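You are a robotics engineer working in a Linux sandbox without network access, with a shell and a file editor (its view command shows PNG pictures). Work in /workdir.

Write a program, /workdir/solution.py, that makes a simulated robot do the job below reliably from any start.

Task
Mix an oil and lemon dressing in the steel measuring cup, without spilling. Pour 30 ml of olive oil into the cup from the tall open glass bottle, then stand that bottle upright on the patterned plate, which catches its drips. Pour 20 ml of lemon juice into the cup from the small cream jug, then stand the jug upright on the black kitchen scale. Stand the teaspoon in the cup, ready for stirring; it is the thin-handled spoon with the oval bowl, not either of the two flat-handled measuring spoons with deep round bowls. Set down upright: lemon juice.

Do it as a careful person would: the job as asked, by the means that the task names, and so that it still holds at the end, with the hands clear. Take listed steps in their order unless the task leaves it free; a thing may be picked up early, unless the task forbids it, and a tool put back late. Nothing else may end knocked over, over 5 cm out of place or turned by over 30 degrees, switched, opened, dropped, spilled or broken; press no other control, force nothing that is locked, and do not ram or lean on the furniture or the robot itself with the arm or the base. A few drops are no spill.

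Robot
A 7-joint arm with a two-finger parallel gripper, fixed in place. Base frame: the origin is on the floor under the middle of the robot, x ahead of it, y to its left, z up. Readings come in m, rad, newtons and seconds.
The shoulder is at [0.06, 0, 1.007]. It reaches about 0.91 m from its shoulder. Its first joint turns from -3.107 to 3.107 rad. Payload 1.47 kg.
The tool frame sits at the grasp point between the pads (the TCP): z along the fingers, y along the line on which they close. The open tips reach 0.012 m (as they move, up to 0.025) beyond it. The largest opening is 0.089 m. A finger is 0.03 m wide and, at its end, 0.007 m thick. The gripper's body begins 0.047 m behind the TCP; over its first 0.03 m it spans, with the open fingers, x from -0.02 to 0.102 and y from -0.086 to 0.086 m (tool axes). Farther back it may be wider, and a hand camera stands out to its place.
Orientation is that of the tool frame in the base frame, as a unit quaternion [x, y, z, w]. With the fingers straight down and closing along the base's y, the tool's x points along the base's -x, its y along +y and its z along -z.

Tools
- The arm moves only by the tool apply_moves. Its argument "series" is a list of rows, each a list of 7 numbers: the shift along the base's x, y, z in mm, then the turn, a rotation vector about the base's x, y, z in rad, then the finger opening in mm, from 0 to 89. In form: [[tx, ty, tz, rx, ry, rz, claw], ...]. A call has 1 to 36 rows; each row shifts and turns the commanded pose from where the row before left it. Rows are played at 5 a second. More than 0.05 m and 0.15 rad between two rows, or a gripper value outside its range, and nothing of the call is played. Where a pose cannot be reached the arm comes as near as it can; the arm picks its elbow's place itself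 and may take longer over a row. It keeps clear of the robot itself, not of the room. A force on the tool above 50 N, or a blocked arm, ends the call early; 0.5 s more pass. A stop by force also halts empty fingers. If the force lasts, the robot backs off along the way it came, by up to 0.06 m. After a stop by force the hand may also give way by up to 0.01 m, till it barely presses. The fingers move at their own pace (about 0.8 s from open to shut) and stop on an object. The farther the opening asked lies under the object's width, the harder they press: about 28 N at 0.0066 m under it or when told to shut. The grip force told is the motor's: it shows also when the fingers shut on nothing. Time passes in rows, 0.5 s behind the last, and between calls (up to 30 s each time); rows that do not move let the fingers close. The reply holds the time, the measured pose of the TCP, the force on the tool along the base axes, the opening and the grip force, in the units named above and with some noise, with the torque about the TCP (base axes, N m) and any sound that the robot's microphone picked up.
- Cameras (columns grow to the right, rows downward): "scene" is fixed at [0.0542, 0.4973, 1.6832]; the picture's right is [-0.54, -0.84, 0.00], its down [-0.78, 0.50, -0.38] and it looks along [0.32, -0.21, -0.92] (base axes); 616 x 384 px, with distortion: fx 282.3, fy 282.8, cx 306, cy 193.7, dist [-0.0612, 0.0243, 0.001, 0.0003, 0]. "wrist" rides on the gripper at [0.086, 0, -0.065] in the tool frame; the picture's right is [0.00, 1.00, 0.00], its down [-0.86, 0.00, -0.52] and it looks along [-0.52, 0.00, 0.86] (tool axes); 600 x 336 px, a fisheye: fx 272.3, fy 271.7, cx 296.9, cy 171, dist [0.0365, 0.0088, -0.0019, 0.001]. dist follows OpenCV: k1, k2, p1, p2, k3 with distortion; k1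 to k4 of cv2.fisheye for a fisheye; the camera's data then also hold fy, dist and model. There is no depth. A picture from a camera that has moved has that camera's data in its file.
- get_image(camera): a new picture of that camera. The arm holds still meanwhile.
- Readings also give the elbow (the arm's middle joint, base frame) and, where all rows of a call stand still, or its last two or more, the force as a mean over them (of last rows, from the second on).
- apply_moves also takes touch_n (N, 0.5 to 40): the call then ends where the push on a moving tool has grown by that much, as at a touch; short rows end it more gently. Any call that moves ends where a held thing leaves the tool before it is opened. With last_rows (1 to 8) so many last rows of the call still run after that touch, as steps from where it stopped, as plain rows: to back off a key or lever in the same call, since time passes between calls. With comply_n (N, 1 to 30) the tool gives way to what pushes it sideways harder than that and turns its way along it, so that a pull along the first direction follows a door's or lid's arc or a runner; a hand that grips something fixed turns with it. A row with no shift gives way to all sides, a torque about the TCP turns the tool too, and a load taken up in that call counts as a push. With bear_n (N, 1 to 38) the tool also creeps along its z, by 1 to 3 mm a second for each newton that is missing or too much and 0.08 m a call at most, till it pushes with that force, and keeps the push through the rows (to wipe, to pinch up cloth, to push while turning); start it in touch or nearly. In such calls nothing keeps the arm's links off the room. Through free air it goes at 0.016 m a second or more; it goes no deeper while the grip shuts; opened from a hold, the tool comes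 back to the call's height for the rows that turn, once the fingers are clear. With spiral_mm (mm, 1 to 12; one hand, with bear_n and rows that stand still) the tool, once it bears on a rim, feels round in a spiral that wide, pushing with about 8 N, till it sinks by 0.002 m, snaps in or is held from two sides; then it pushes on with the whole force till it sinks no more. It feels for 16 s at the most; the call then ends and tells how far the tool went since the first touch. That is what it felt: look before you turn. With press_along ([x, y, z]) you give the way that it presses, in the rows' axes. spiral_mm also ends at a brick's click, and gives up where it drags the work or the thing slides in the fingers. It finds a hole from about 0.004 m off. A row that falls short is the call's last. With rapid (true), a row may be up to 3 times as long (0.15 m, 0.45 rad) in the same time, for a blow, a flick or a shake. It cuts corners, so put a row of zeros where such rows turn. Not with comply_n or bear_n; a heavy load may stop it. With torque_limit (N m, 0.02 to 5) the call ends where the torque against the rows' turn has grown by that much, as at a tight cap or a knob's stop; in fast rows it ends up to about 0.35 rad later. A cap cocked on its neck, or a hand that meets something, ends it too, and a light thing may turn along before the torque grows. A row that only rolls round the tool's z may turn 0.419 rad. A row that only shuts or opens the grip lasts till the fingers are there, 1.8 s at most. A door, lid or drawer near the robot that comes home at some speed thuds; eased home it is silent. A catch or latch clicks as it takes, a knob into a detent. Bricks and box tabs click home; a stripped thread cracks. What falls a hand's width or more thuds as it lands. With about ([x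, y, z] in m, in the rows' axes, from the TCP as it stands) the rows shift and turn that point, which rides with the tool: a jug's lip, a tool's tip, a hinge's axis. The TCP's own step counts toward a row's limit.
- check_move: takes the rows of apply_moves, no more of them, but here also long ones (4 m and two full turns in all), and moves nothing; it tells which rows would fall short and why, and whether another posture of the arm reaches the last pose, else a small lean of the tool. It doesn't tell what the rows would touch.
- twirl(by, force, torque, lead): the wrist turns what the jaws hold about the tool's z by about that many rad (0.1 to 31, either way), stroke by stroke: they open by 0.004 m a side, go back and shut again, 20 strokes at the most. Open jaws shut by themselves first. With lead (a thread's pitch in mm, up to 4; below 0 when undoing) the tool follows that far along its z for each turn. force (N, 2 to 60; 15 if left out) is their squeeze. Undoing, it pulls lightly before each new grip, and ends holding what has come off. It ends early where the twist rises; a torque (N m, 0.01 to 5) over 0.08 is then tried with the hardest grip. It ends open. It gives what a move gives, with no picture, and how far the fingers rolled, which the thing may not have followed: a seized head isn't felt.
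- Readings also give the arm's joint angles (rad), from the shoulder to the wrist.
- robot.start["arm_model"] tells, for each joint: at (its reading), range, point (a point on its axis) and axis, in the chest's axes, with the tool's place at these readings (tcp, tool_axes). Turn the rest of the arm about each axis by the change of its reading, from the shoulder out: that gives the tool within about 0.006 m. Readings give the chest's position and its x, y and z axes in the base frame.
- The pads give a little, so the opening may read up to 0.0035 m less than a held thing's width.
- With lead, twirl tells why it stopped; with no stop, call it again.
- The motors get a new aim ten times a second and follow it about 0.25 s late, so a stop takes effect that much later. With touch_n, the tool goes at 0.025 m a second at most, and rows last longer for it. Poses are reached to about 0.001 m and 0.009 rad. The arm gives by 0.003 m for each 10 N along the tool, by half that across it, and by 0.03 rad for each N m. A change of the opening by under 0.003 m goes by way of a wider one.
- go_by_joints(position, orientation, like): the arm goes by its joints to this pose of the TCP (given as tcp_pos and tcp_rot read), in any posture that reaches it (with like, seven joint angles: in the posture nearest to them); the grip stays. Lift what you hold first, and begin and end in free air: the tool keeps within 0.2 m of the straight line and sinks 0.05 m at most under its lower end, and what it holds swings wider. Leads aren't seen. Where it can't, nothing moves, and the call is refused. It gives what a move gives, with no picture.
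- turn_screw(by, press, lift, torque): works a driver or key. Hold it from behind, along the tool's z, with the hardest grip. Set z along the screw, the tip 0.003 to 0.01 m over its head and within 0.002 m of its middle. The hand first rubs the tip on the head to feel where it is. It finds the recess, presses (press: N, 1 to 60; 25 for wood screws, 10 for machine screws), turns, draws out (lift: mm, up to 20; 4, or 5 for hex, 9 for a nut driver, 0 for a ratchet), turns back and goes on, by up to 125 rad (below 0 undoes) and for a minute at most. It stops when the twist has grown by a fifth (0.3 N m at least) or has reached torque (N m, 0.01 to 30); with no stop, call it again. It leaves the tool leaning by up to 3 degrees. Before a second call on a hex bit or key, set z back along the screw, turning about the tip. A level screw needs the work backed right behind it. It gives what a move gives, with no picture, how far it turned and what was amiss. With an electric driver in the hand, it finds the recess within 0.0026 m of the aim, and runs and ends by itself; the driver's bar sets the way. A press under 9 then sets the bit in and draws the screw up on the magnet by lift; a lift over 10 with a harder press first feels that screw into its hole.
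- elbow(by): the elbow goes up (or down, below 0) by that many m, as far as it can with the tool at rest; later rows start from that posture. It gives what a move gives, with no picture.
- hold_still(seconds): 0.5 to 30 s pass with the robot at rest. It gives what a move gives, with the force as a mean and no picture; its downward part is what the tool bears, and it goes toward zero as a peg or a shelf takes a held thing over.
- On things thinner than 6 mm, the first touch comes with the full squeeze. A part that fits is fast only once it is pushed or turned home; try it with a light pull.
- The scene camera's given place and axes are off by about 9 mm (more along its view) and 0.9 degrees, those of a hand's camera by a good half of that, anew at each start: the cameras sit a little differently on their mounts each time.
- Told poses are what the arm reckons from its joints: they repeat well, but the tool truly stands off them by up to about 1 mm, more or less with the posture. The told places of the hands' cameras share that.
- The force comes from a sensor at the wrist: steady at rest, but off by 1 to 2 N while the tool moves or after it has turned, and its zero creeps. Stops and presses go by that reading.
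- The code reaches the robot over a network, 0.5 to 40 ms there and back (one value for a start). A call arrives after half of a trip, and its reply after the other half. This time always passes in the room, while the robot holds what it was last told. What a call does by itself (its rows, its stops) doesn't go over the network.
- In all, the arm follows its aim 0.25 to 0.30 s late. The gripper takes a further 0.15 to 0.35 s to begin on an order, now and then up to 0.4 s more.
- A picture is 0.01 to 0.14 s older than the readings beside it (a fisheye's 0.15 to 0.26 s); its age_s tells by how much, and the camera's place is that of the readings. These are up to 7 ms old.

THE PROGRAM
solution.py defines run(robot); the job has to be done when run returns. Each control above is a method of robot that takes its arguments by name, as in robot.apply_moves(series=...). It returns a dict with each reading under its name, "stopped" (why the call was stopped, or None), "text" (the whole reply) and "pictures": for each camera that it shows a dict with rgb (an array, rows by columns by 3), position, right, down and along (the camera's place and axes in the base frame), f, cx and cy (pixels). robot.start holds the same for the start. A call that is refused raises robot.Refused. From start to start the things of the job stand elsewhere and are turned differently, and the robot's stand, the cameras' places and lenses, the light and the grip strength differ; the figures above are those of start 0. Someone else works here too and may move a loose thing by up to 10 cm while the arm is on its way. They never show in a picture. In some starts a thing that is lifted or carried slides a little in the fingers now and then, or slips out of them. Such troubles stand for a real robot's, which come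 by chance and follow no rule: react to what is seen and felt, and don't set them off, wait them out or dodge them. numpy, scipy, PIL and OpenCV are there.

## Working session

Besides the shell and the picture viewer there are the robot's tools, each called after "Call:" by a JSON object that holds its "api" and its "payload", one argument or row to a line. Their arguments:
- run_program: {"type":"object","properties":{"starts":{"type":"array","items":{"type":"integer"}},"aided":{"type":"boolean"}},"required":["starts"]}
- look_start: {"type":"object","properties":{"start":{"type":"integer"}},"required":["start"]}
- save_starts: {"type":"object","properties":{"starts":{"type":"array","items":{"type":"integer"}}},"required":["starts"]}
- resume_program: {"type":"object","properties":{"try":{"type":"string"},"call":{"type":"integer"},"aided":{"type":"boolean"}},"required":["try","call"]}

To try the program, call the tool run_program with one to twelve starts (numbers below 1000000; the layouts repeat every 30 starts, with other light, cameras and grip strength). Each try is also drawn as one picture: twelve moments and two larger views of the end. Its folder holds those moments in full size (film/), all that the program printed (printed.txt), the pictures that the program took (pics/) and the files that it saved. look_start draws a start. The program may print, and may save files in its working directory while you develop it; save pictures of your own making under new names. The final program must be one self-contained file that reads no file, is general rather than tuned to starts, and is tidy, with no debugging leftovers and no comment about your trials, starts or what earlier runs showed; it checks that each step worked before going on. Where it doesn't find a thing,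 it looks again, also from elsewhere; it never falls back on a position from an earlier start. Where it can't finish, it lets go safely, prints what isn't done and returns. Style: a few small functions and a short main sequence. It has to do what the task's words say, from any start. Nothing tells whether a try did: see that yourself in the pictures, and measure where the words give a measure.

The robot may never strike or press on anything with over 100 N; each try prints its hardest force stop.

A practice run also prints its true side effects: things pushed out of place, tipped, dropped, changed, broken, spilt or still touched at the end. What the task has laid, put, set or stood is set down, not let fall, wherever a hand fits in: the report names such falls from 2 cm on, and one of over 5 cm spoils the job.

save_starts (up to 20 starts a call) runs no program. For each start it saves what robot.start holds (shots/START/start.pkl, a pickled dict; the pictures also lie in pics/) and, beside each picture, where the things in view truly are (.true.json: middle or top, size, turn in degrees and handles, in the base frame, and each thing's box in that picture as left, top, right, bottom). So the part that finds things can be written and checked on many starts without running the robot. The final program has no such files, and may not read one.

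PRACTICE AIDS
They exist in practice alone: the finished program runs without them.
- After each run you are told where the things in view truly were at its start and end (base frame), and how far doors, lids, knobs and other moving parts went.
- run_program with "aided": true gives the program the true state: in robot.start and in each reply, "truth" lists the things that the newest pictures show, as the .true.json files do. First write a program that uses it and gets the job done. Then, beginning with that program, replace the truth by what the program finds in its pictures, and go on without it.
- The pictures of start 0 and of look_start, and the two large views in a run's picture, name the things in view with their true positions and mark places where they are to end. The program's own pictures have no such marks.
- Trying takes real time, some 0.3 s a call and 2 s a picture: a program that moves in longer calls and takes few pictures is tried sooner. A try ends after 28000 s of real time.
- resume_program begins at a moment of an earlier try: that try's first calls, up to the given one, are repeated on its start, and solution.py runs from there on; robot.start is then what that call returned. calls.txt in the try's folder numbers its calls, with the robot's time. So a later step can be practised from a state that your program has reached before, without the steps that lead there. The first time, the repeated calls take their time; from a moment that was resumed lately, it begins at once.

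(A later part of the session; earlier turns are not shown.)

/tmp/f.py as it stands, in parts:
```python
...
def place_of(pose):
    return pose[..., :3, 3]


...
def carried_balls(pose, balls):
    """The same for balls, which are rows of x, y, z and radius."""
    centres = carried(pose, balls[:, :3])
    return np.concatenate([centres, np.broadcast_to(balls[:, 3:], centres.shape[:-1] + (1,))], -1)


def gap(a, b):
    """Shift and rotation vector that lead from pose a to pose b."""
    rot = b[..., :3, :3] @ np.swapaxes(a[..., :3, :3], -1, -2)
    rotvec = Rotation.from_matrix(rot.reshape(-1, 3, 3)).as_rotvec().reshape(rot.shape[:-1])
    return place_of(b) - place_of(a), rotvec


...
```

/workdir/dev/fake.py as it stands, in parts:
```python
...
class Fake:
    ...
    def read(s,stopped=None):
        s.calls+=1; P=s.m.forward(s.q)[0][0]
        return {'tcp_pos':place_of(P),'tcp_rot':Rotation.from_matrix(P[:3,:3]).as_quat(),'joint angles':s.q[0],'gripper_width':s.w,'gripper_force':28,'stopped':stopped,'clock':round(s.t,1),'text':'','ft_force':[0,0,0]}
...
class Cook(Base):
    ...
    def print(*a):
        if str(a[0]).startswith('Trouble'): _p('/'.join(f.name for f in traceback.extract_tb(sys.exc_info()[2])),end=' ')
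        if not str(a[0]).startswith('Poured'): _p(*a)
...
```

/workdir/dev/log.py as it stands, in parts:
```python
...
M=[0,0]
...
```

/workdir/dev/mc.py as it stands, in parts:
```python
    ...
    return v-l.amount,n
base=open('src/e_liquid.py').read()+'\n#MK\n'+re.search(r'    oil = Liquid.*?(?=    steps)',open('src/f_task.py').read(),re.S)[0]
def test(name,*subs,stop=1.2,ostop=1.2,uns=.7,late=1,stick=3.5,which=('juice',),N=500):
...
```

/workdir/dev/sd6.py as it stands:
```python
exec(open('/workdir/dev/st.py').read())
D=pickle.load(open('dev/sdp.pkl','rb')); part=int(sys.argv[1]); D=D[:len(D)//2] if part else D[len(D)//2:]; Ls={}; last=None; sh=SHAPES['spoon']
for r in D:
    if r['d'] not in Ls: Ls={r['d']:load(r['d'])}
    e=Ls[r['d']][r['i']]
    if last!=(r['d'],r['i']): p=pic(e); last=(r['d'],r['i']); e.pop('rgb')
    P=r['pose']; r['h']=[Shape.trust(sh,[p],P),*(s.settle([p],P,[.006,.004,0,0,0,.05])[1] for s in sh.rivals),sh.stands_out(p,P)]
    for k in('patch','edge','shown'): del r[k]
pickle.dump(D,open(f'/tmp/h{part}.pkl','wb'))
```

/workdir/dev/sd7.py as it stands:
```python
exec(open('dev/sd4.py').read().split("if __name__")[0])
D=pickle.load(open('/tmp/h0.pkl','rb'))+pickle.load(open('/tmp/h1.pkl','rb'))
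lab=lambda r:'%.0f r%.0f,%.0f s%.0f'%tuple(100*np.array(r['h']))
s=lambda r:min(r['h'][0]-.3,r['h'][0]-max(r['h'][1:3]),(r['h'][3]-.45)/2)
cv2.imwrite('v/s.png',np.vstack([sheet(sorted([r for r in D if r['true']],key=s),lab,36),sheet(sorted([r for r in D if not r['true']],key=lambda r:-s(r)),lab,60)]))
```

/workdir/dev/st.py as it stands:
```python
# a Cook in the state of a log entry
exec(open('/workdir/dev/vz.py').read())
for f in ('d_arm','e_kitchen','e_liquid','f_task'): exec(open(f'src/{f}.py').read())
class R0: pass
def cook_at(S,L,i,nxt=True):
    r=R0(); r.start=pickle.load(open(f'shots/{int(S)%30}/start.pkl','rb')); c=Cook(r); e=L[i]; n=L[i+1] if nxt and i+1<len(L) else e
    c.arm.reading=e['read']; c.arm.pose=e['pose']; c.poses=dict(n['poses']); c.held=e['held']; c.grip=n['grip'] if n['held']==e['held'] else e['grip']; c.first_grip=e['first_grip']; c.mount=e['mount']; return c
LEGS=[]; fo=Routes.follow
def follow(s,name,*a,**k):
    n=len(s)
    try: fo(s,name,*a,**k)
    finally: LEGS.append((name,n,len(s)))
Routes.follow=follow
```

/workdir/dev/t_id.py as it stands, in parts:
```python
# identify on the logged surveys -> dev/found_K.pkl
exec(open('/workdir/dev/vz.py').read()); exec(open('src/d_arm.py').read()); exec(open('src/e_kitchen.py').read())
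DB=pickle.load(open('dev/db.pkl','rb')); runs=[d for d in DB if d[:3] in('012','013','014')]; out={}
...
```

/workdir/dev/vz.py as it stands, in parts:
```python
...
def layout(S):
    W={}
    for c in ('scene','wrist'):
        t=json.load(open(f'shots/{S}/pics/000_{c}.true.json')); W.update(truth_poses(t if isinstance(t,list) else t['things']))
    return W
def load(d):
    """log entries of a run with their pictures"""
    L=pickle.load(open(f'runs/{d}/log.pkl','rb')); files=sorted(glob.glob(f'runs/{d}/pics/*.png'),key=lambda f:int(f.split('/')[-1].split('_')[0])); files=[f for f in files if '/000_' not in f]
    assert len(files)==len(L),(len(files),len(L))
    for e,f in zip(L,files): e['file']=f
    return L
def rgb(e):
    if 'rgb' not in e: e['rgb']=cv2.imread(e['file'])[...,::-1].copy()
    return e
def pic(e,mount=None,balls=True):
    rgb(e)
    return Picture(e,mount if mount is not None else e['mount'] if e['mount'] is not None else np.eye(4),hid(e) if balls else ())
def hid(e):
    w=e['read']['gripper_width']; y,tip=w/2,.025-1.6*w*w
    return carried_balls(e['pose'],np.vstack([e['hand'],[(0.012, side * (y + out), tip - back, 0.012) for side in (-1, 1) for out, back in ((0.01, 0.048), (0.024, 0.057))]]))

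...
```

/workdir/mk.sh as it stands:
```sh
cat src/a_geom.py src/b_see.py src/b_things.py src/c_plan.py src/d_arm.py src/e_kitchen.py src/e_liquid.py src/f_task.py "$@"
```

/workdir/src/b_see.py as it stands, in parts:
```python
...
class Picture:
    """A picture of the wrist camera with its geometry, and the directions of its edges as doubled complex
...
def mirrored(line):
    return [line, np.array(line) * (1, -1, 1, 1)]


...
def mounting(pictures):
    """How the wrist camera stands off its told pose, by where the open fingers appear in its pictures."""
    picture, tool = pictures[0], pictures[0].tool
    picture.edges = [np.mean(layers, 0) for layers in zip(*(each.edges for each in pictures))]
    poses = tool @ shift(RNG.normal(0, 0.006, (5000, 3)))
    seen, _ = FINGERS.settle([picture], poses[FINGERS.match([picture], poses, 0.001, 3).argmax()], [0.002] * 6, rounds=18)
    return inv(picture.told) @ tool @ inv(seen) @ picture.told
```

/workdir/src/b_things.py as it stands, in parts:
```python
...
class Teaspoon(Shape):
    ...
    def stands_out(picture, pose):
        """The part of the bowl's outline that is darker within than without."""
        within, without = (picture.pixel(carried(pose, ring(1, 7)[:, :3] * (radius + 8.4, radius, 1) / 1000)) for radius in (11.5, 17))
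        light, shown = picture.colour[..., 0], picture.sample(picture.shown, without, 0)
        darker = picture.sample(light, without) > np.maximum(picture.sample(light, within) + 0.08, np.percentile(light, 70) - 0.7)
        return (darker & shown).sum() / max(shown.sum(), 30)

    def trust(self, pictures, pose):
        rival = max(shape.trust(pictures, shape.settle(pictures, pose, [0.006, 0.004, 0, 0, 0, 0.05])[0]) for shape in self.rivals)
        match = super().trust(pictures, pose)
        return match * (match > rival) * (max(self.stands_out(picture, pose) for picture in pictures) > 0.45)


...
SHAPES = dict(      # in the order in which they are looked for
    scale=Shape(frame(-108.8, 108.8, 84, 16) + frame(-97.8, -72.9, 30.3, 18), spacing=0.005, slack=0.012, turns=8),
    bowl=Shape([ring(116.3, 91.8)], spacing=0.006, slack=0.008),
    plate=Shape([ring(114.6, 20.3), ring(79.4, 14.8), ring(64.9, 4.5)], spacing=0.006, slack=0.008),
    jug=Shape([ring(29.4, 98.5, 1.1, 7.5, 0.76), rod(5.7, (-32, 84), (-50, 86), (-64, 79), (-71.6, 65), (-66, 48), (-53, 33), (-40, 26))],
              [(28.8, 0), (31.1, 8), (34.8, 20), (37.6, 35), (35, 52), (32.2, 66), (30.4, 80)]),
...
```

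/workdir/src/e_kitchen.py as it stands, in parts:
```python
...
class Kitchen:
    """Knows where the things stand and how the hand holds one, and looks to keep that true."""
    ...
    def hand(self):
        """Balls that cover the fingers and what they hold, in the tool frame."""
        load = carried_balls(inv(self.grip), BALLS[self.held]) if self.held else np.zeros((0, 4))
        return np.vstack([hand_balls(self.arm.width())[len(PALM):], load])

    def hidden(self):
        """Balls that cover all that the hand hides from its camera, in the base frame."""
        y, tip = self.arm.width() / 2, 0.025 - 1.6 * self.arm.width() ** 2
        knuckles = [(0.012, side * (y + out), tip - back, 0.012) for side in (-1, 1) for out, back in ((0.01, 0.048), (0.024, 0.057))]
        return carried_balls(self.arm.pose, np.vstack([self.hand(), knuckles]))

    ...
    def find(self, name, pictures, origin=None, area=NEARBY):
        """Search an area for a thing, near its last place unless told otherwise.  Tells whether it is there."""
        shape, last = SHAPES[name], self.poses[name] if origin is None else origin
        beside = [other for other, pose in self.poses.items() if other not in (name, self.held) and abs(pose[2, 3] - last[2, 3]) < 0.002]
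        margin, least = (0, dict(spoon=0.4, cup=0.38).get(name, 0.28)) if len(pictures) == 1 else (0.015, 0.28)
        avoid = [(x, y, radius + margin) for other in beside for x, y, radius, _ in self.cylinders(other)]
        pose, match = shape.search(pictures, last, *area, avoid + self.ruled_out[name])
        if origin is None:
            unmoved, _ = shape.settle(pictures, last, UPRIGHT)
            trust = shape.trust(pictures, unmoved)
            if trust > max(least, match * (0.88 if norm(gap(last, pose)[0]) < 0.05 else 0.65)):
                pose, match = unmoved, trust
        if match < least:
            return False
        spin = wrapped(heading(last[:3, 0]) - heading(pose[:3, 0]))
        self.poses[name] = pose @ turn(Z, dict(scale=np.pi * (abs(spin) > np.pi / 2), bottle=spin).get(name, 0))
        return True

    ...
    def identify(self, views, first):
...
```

View /workdir/v/s.png

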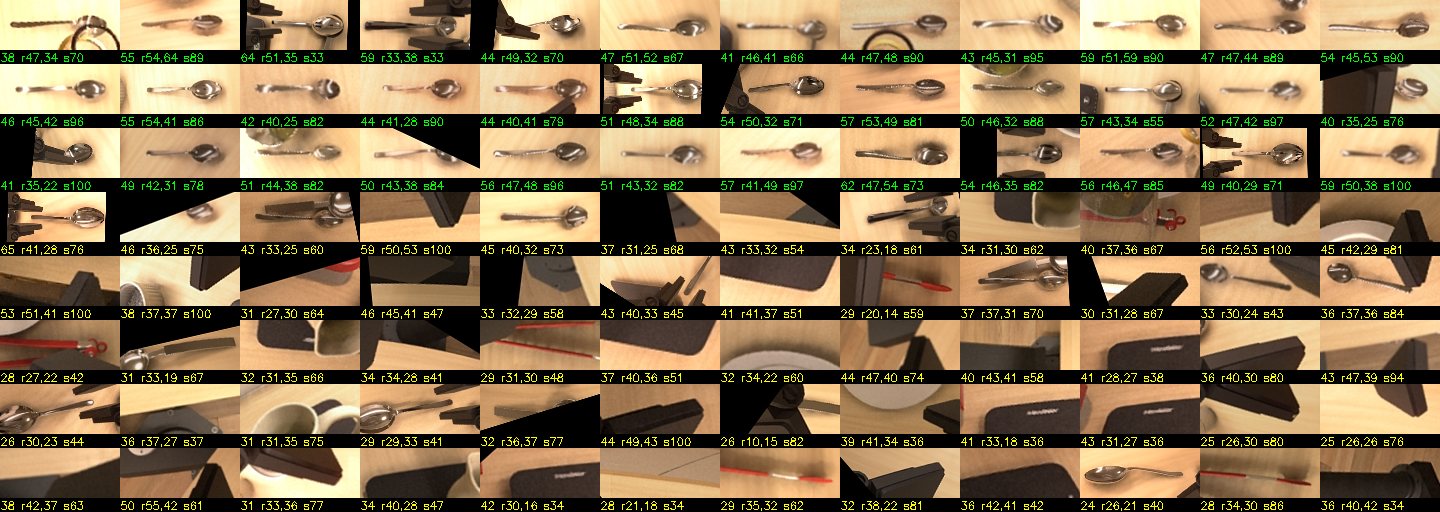

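```bash
cd /workdir && cat > /tmp/ed.py <<'EOF'
def sub(f,a,b,n=1):
    s=open(f).read(); assert s.count(a)==n,(a,s.count(a)); open(f,'w').write(s.replace(a,b))
k='src/e_kitchen.py'; t='src/f_task.py'; b='src/b_see.py'; h='src/b_things.py'
sub(k,'''        knuckles = [(0.012, side * (y + out), tip - back, 0.012) for side in (-1, 1) for out, back in ((0.01, 0.048), (0.024, 0.057))]
        return carried_balls(self.arm.pose, np.vstack([self.hand(), knuckles]))''','''        finger = [(0.012, y + 0.01, tip - 0.048, 0.012), (0.012, y + 0.024, tip - 0.057, 0.012), (0.012, y + 0.004, tip - 0.001, 0.007),
                  (0, y + 0.004, tip - 0.001, 0.007), (-0.012, y + 0.004, tip - 0.001, 0.007), (0, y + 0.005, tip - 0.019, 0.012)]
        return carried_balls(self.arm.pose, np.vstack([self.hand(), *mirrored(finger)]))''')
sub('dev/vz.py','''[(0.012, side * (y + out), tip - back, 0.012) for side in (-1, 1) for out, back in ((0.01, 0.048), (0.024, 0.057))]]''','''*mirrored([(0.012, y + 0.01, tip - 0.048, 0.012), (0.012, y + 0.024, tip - 0.057, 0.012), (0.012, y + 0.004, tip - 0.001, 0.007),
                  (0, y + 0.004, tip - 0.001, 0.007), (-0.012, y + 0.004, tip - 0.001, 0.007), (0, y + 0.005, tip - 0.019, 0.012)])]''')
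sub(h,'''        match = super().trust(pictures, pose)
        return match * (match > rival) * (max(self.stands_out(picture, pose) for picture in pictures) > 0.45)''','''        match, plain = super().trust(pictures, pose), max(self.stands_out(picture, pose) for picture in pictures)
        return match - max(0, rival - match) - 0.5 * max(0, 0.6 - plain)''')
EOF
python3 /tmp/ed.py; (OMP_NUM_THREADS=1 python3 dev/sd6.py 0 & OMP_NUM_THREADS=1 python3 dev/sd6.py 1; wait); sed -i "s/^s=lambda r:.*/s=lambda r:r['h'][0]-max(0,max(r['h'][1:3])-r['h'][0])-.5*max(0,.6-r['h'][3])/; s/^lab=.*/lab=lambda r:'%.0f=%.0f r%.0f s%.0f'%tuple(100*np.array([s(r),r['h'][0],max(r['h'][1:3]),r['h'][3]]))/; s/lab,36/lab,24/; s/lab,60/lab,36/" dev/sd7.py; python3 dev/sd7.py; cat > /tmp/t1.py <<'EOF'
exec(open('/workdir/dev/st.py').read())
ims=[]
for d,i in(('021_start42',66),('021_start42',67),('021_start43',54)):
    e=load(d)[i]; p=pic(e); a=e['rgb'][...,::-1].copy(); a[~p.shown]=a[~p.shown]//2+(90,0,0); ims.append(a)
im=cv2.imread('v/s.png'); cv2.imwrite('v/s.png',np.vstack([np.pad(im,((0,0),(0,1800-im.shape[1]),(0,0))),np.hstack(ims)]))
EOF
python3 /tmp/t1.py
```

```text
(no output)
```

View /workdir/v/s.png

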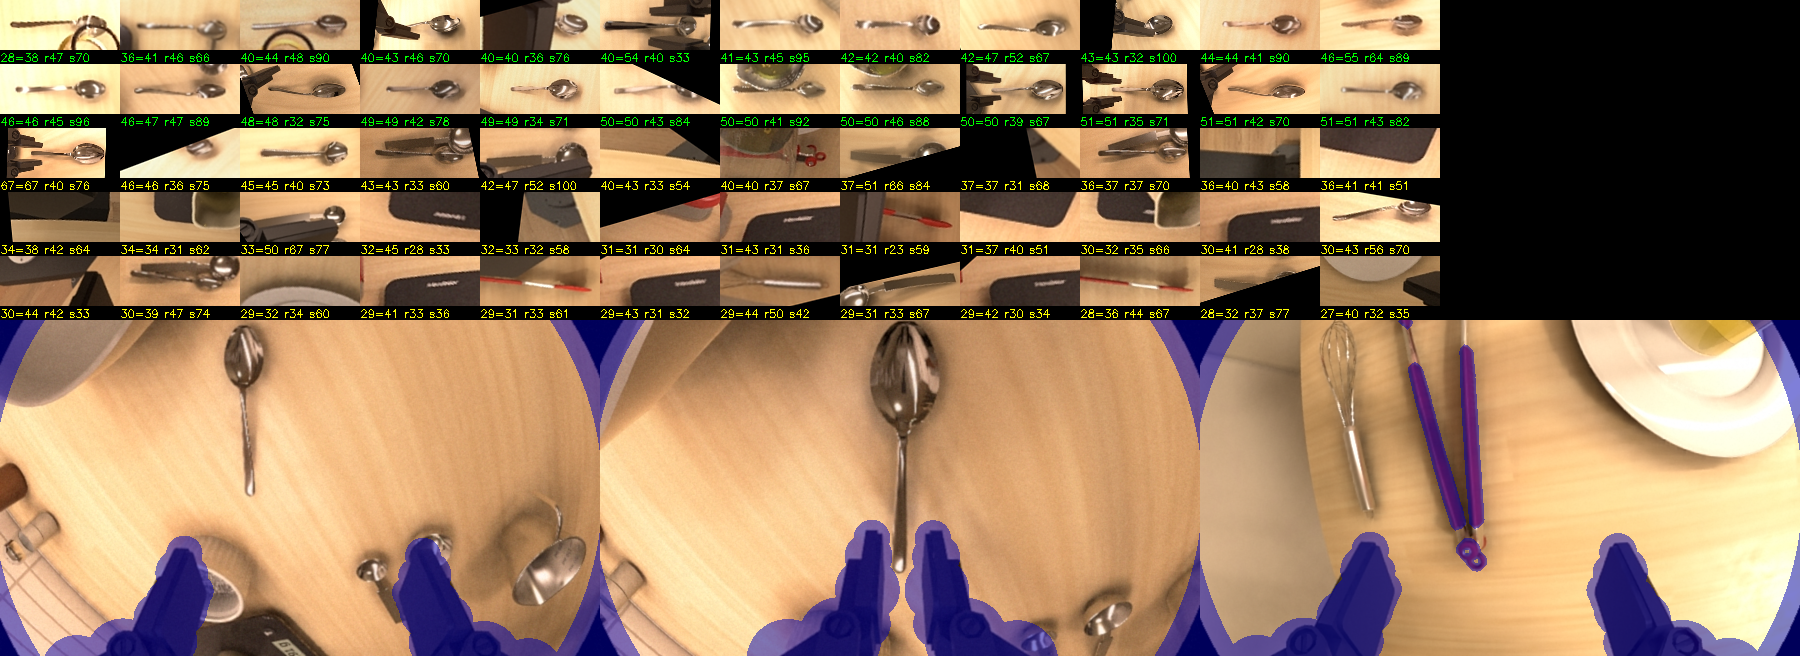

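```bash
cd /workdir && cat > /tmp/ed.py <<'EOF'
def sub(f,a,b,n=1):
    s=open(f).read(); assert s.count(a)==n,(a,s.count(a)); open(f,'w').write(s.replace(a,b))
k='src/e_kitchen.py'; t='src/f_task.py'; b='src/b_see.py'; h='src/b_things.py'
sub(h,'''        return match - max(0, rival - match) - 0.5 * max(0, 0.6 - plain)
''','''        return match - max(0, rival - match) - 0.5 * max(0, 0.6 - plain)

    def search(self, pictures, origin, low, high, avoid=()):
        fits = []
        while len(fits) < 4 and all(match < 0.42 for _, match in fits):
            fits.append(super().search(pictures, origin, low, high, [*avoid, *((*place_of(pose)[:2], 0.02) for pose, _ in fits)]))
        return max(fits, key=lambda fit: fit[1])
''')
sub(k,'dict(spoon=0.4, cup=0.38)','dict(spoon=0.35, cup=0.38)')
EOF
python3 /tmp/ed.py; cat > dev/t_sv.py <<'EOF'
# redo the first survey of runs: python3 dev/t_sv.py RUN_startS...
exec(open('/workdir/dev/st.py').read())
fi=Kitchen.find; M={}
for cls in (Shape,Teaspoon):
    def mk(se,cls=cls):
        def search(s,*a): r=se(s,*a); M[s]=r[1]; return r
        cls.search=search
    mk(cls.search)
for d in sys.argv[1:]:
    S=int(d.split('start')[1]); L=load(d); c=cook_at(S,L,0); c.poses={}; t=time.time(); V=[(rgb(e),hid(e)) for e in L[:9]]
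    c.mount=mounting([Picture(e) for e,_ in V]); T=layout(S%30)
    try: c.identify(V,True)
    except Trouble as e: print(e)
    ref=lambda n:T.get(n,L[9]['poses'].get(n) if n!='spoon' else None)
    print(d,' '.join('%s %.2f/%s'%(n,M[SHAPES[n]],'%.0f'%(1000*norm(gap(ref(n),P)[0][:2])) if ref(n) is not None else '?') for n,P in c.poses.items()),'%.0fs'%(time.time()-t),flush=True)
EOF
(OMP_NUM_THREADS=1 python3 dev/t_sv.py 021_start{43,40,42,45,47,52,57,59,61,62,64,65} > /tmp/o1 & OMP_NUM_THREADS=1 python3 dev/t_sv.py 019_start{3,7,8,9,18,19,20,21,23,24,25,26} > /tmp/o2; wait); cat /tmp/o1 /tmp/o2
```

```text
Still running in the background as job /tmp/bash_jobs.1000/1f6c8ff0599b (pid 12307).
```

```bash
cd /workdir; cat /tmp/o1 /tmp/o2; cat /tmp/bash_jobs.1000/1f6c8ff0599b/rc; ps aux | grep t_sv | head -3
```

```text
021_start43 scale 0.67/7 bowl 0.70/1 plate 0.67/7 jug 0.64/4 cup 0.71/5 salt 0.62/2 bottle 0.49/4 spoon 0.58/6 103s
021_start40 scale 0.59/9 bowl 0.48/1 plate 0.53/6 jug 0.41/5 cup 0.55/3 salt 0.46/0 bottle 0.55/5 spoon 0.32/8 100s
021_start42 scale 0.77/0 bowl 0.60/1 plate 0.58/1 jug 0.53/1 cup 0.47/1 salt 0.57/0 bottle 0.56/2 spoon 0.56/3 63s
021_start45 scale 0.68/1 bowl 0.69/1 plate 0.64/1 jug 0.64/2 cup 0.65/1 salt 0.59/1 bottle 0.47/1 spoon 0.46/1 64s
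021_start47 scale 0.81/2 bowl 0.52/0 plate 0.65/3 jug 0.61/1 cup 0.49/0 salt 0.64/1 bottle 0.69/1 spoon 0.60/2 55s
021_start52 scale 0.78/3 bowl 0.78/0 plate 0.65/1 jug 0.58/2 cup 0.60/1 salt 0.52/0 bottle 0.54/2 spoon 0.51/2 66s
021_start57 scale 0.80/3 bowl 0.76/0 plate 0.63/2 jug 0.61/1 cup 0.59/2 salt 0.55/1 bottle 0.49/0 spoon 0.56/2 68s
021_start59 scale 0.80/4 bowl 0.69/1 plate 0.67/2 jug 0.61/1 cup 0.63/2 salt 0.58/5 bottle 0.52/1 spoon 0.57/2 70s
021_start61 scale 0.69/2 bowl 0.68/1 plate 0.55/2 jug 0.65/8 cup 0.48/1 salt 0.57/1 bottle 0.48/1 spoon 0.73/2 68s
021_start62 scale 0.82/2 bowl 0.72/0 plate 0.63/1 jug 0.56/1 cup 0.60/1 salt 0.55/0 bottle 0.58/1 spoon 0.54/1 68s
021_start64 scale 0.78/4 bowl 0.74/1 plate 0.63/3 jug 0.62/3 cup 0.63/3 salt 0.49/1 bottle 0.55/2 spoon 0.57/3 74s
019_start3 scale 0.80/4 bowl 0.68/0 plate 0.64/2 jug 0.63/2 cup 0.61/0 salt 0.59/0 bottle 0.68/0 spoon 0.64/1 62s
019_start7 scale 0.76/3 bowl 0.42/0 plate 0.60/3 jug 0.55/2 cup 0.57/3 salt 0.50/1 bottle 0.69/2 spoon 0.46/4 59s
019_start8 scale 0.81/5 bowl 0.69/0 plate 0.66/2 jug 0.66/4 cup 0.62/2 salt 0.59/1 bottle 0.55/1 spoon 0.66/2 62s
019_start9 scale 0.81/3 bowl 0.74/1 plate 0.68/1 jug 0.75/0 cup 0.67/1 salt 0.55/1 bottle 0.56/1 spoon 0.61/2 63s
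019_start18 scale 0.62/8 bowl 0.66/0 plate 0.66/5 jug 0.49/2 cup 0.66/3 salt 0.57/0 bottle 0.53/1 spoon 0.46/3 67s
019_start19 scale 0.71/4 bowl 0.66/4 plate 0.66/4 jug 0.61/3 cup 0.66/0 salt 0.58/4 bottle 0.66/3 spoon 0.67/3 61s
019_start20 scale 0.77/6 bowl 0.64/0 plate 0.44/7 jug 0.68/3 cup 0.59/3 salt 0.63/0 bottle 0.48/2 spoon 0.71/5 60s
019_start21 scale 0.80/4 bowl 0.71/0 plate 0.68/3 jug 0.61/2 cup 0.64/1 salt 0.56/0 bottle 0.58/2 spoon 0.58/5 70s
019_start23 scale 0.79/2 bowl 0.69/3 plate 0.57/2 jug 0.63/2 cup 0.55/2 salt 0.58/3 bottle 0.47/2 spoon 0.69/2 73s
019_start24 scale 0.59/6 bowl 0.58/1 plate 0.58/3 jug 0.63/2 cup 0.52/2 salt 0.54/1 bottle 0.44/2 spoon 0.54/2 71s
019_start25 scale 0.73/3 bowl 0.56/0 plate 0.54/2 jug 0.50/1 cup 0.53/2 salt 0.58/0 bottle 0.34/2 spoon 0.69/1 62s
019_start26 scale 0.70/1 bowl 0.73/0 plate 0.61/1 jug 0.68/1 cup 0.61/2 salt 0.51/0 bottle 0.47/2 spoon 0.50/1 72s
agent    12444  0.0  0.0   4320  2660 ?        S    14:16   0:00 grep t_svcat: /tmp/bash_jobs.1000/1f6c8ff0599b/rc: No such file or directory
```

```bash
cd /workdir && cat /tmp/bash_jobs.1000/1f6c8ff0599b/stdout | tail -30; wc -l src/*; cat mk.sh
```

```text
021_start43 scale 0.67/7 bowl 0.70/1 plate 0.67/7 jug 0.64/4 cup 0.71/5 salt 0.62/2 bottle 0.49/4 spoon 0.58/6 103s
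021_start40 scale 0.59/9 bowl 0.48/1 plate 0.53/6 jug 0.41/5 cup 0.55/3 salt 0.46/0 bottle 0.55/5 spoon 0.32/8 100s
021_start42 scale 0.77/0 bowl 0.60/1 plate 0.58/1 jug 0.53/1 cup 0.47/1 salt 0.57/0 bottle 0.56/2 spoon 0.56/3 63s
021_start45 scale 0.68/1 bowl 0.69/1 plate 0.64/1 jug 0.64/2 cup 0.65/1 salt 0.59/1 bottle 0.47/1 spoon 0.46/1 64s
021_start47 scale 0.81/2 bowl 0.52/0 plate 0.65/3 jug 0.61/1 cup 0.49/0 salt 0.64/1 bottle 0.69/1 spoon 0.60/2 55s
021_start52 scale 0.78/3 bowl 0.78/0 plate 0.65/1 jug 0.58/2 cup 0.60/1 salt 0.52/0 bottle 0.54/2 spoon 0.51/2 66s
021_start57 scale 0.80/3 bowl 0.76/0 plate 0.63/2 jug 0.61/1 cup 0.59/2 salt 0.55/1 bottle 0.49/0 spoon 0.56/2 68s
021_start59 scale 0.80/4 bowl 0.69/1 plate 0.67/2 jug 0.61/1 cup 0.63/2 salt 0.58/5 bottle 0.52/1 spoon 0.57/2 70s
021_start61 scale 0.69/2 bowl 0.68/1 plate 0.55/2 jug 0.65/8 cup 0.48/1 salt 0.57/1 bottle 0.48/1 spoon 0.73/2 68s
021_start62 scale 0.82/2 bowl 0.72/0 plate 0.63/1 jug 0.56/1 cup 0.60/1 salt 0.55/0 bottle 0.58/1 spoon 0.54/1 68s
021_start64 scale 0.78/4 bowl 0.74/1 plate 0.63/3 jug 0.62/3 cup 0.63/3 salt 0.49/1 bottle 0.55/2 spoon 0.57/3 74s
021_start65 scale 0.79/2 bowl 0.69/0 plate 0.64/1 jug 0.62/2 cup 0.63/2 salt 0.56/0 bottle 0.56/3 spoon 0.51/1 72s
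019_start3 scale 0.80/4 bowl 0.68/0 plate 0.64/2 jug 0.63/2 cup 0.61/0 salt 0.59/0 bottle 0.68/0 spoon 0.64/1 62s
019_start7 scale 0.76/3 bowl 0.42/0 plate 0.60/3 jug 0.55/2 cup 0.57/3 salt 0.50/1 bottle 0.69/2 spoon 0.46/4 59s
019_start8 scale 0.81/5 bowl 0.69/0 plate 0.66/2 jug 0.66/4 cup 0.62/2 salt 0.59/1 bottle 0.55/1 spoon 0.66/2 62s
019_start9 scale 0.81/3 bowl 0.74/1 plate 0.68/1 jug 0.75/0 cup 0.67/1 salt 0.55/1 bottle 0.56/1 spoon 0.61/2 63s
019_start18 scale 0.62/8 bowl 0.66/0 plate 0.66/5 jug 0.49/2 cup 0.66/3 salt 0.57/0 bottle 0.53/1 spoon 0.46/3 67s
019_start19 scale 0.71/4 bowl 0.66/4 plate 0.66/4 jug 0.61/3 cup 0.66/0 salt 0.58/4 bottle 0.66/3 spoon 0.67/3 61s
019_start20 scale 0.77/6 bowl 0.64/0 plate 0.44/7 jug 0.68/3 cup 0.59/3 salt 0.63/0 bottle 0.48/2 spoon 0.71/5 60s
019_start21 scale 0.80/4 bowl 0.71/0 plate 0.68/3 jug 0.61/2 cup 0.64/1 salt 0.56/0 bottle 0.58/2 spoon 0.58/5 70s
019_start23 scale 0.79/2 bowl 0.69/3 plate 0.57/2 jug 0.63/2 cup 0.55/2 salt 0.58/3 bottle 0.47/2 spoon 0.69/2 73s
019_start24 scale 0.59/6 bowl 0.58/1 plate 0.58/3 jug 0.63/2 cup 0.52/2 salt 0.54/1 bottle 0.44/2 spoon 0.54/2 71s
019_start25 scale 0.73/3 bowl 0.56/0 plate 0.54/2 jug 0.50/1 cup 0.53/2 salt 0.58/0 bottle 0.34/2 spoon 0.69/1 62s
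019_start26 scale 0.70/1 bowl 0.73/0 plate 0.61/1 jug 0.68/1 cup 0.61/2 salt 0.51/0 bottle 0.47/2 spoon 0.50/1 72s
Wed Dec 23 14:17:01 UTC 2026
   95 src/a_geom.py
  178 src/b_see.py
   73 src/b_things.py
  203 src/c_plan.py
   81 src/d_arm.py
  227 src/e_kitchen.py
  107 src/e_liquid.py
  425 src/f_task.py
 1389 total
cat src/a_geom.py src/b_see.py src/b_things.py src/c_plan.py src/d_arm.py src/e_kitchen.py src/e_liquid.py src/f_task.py "$@"
```

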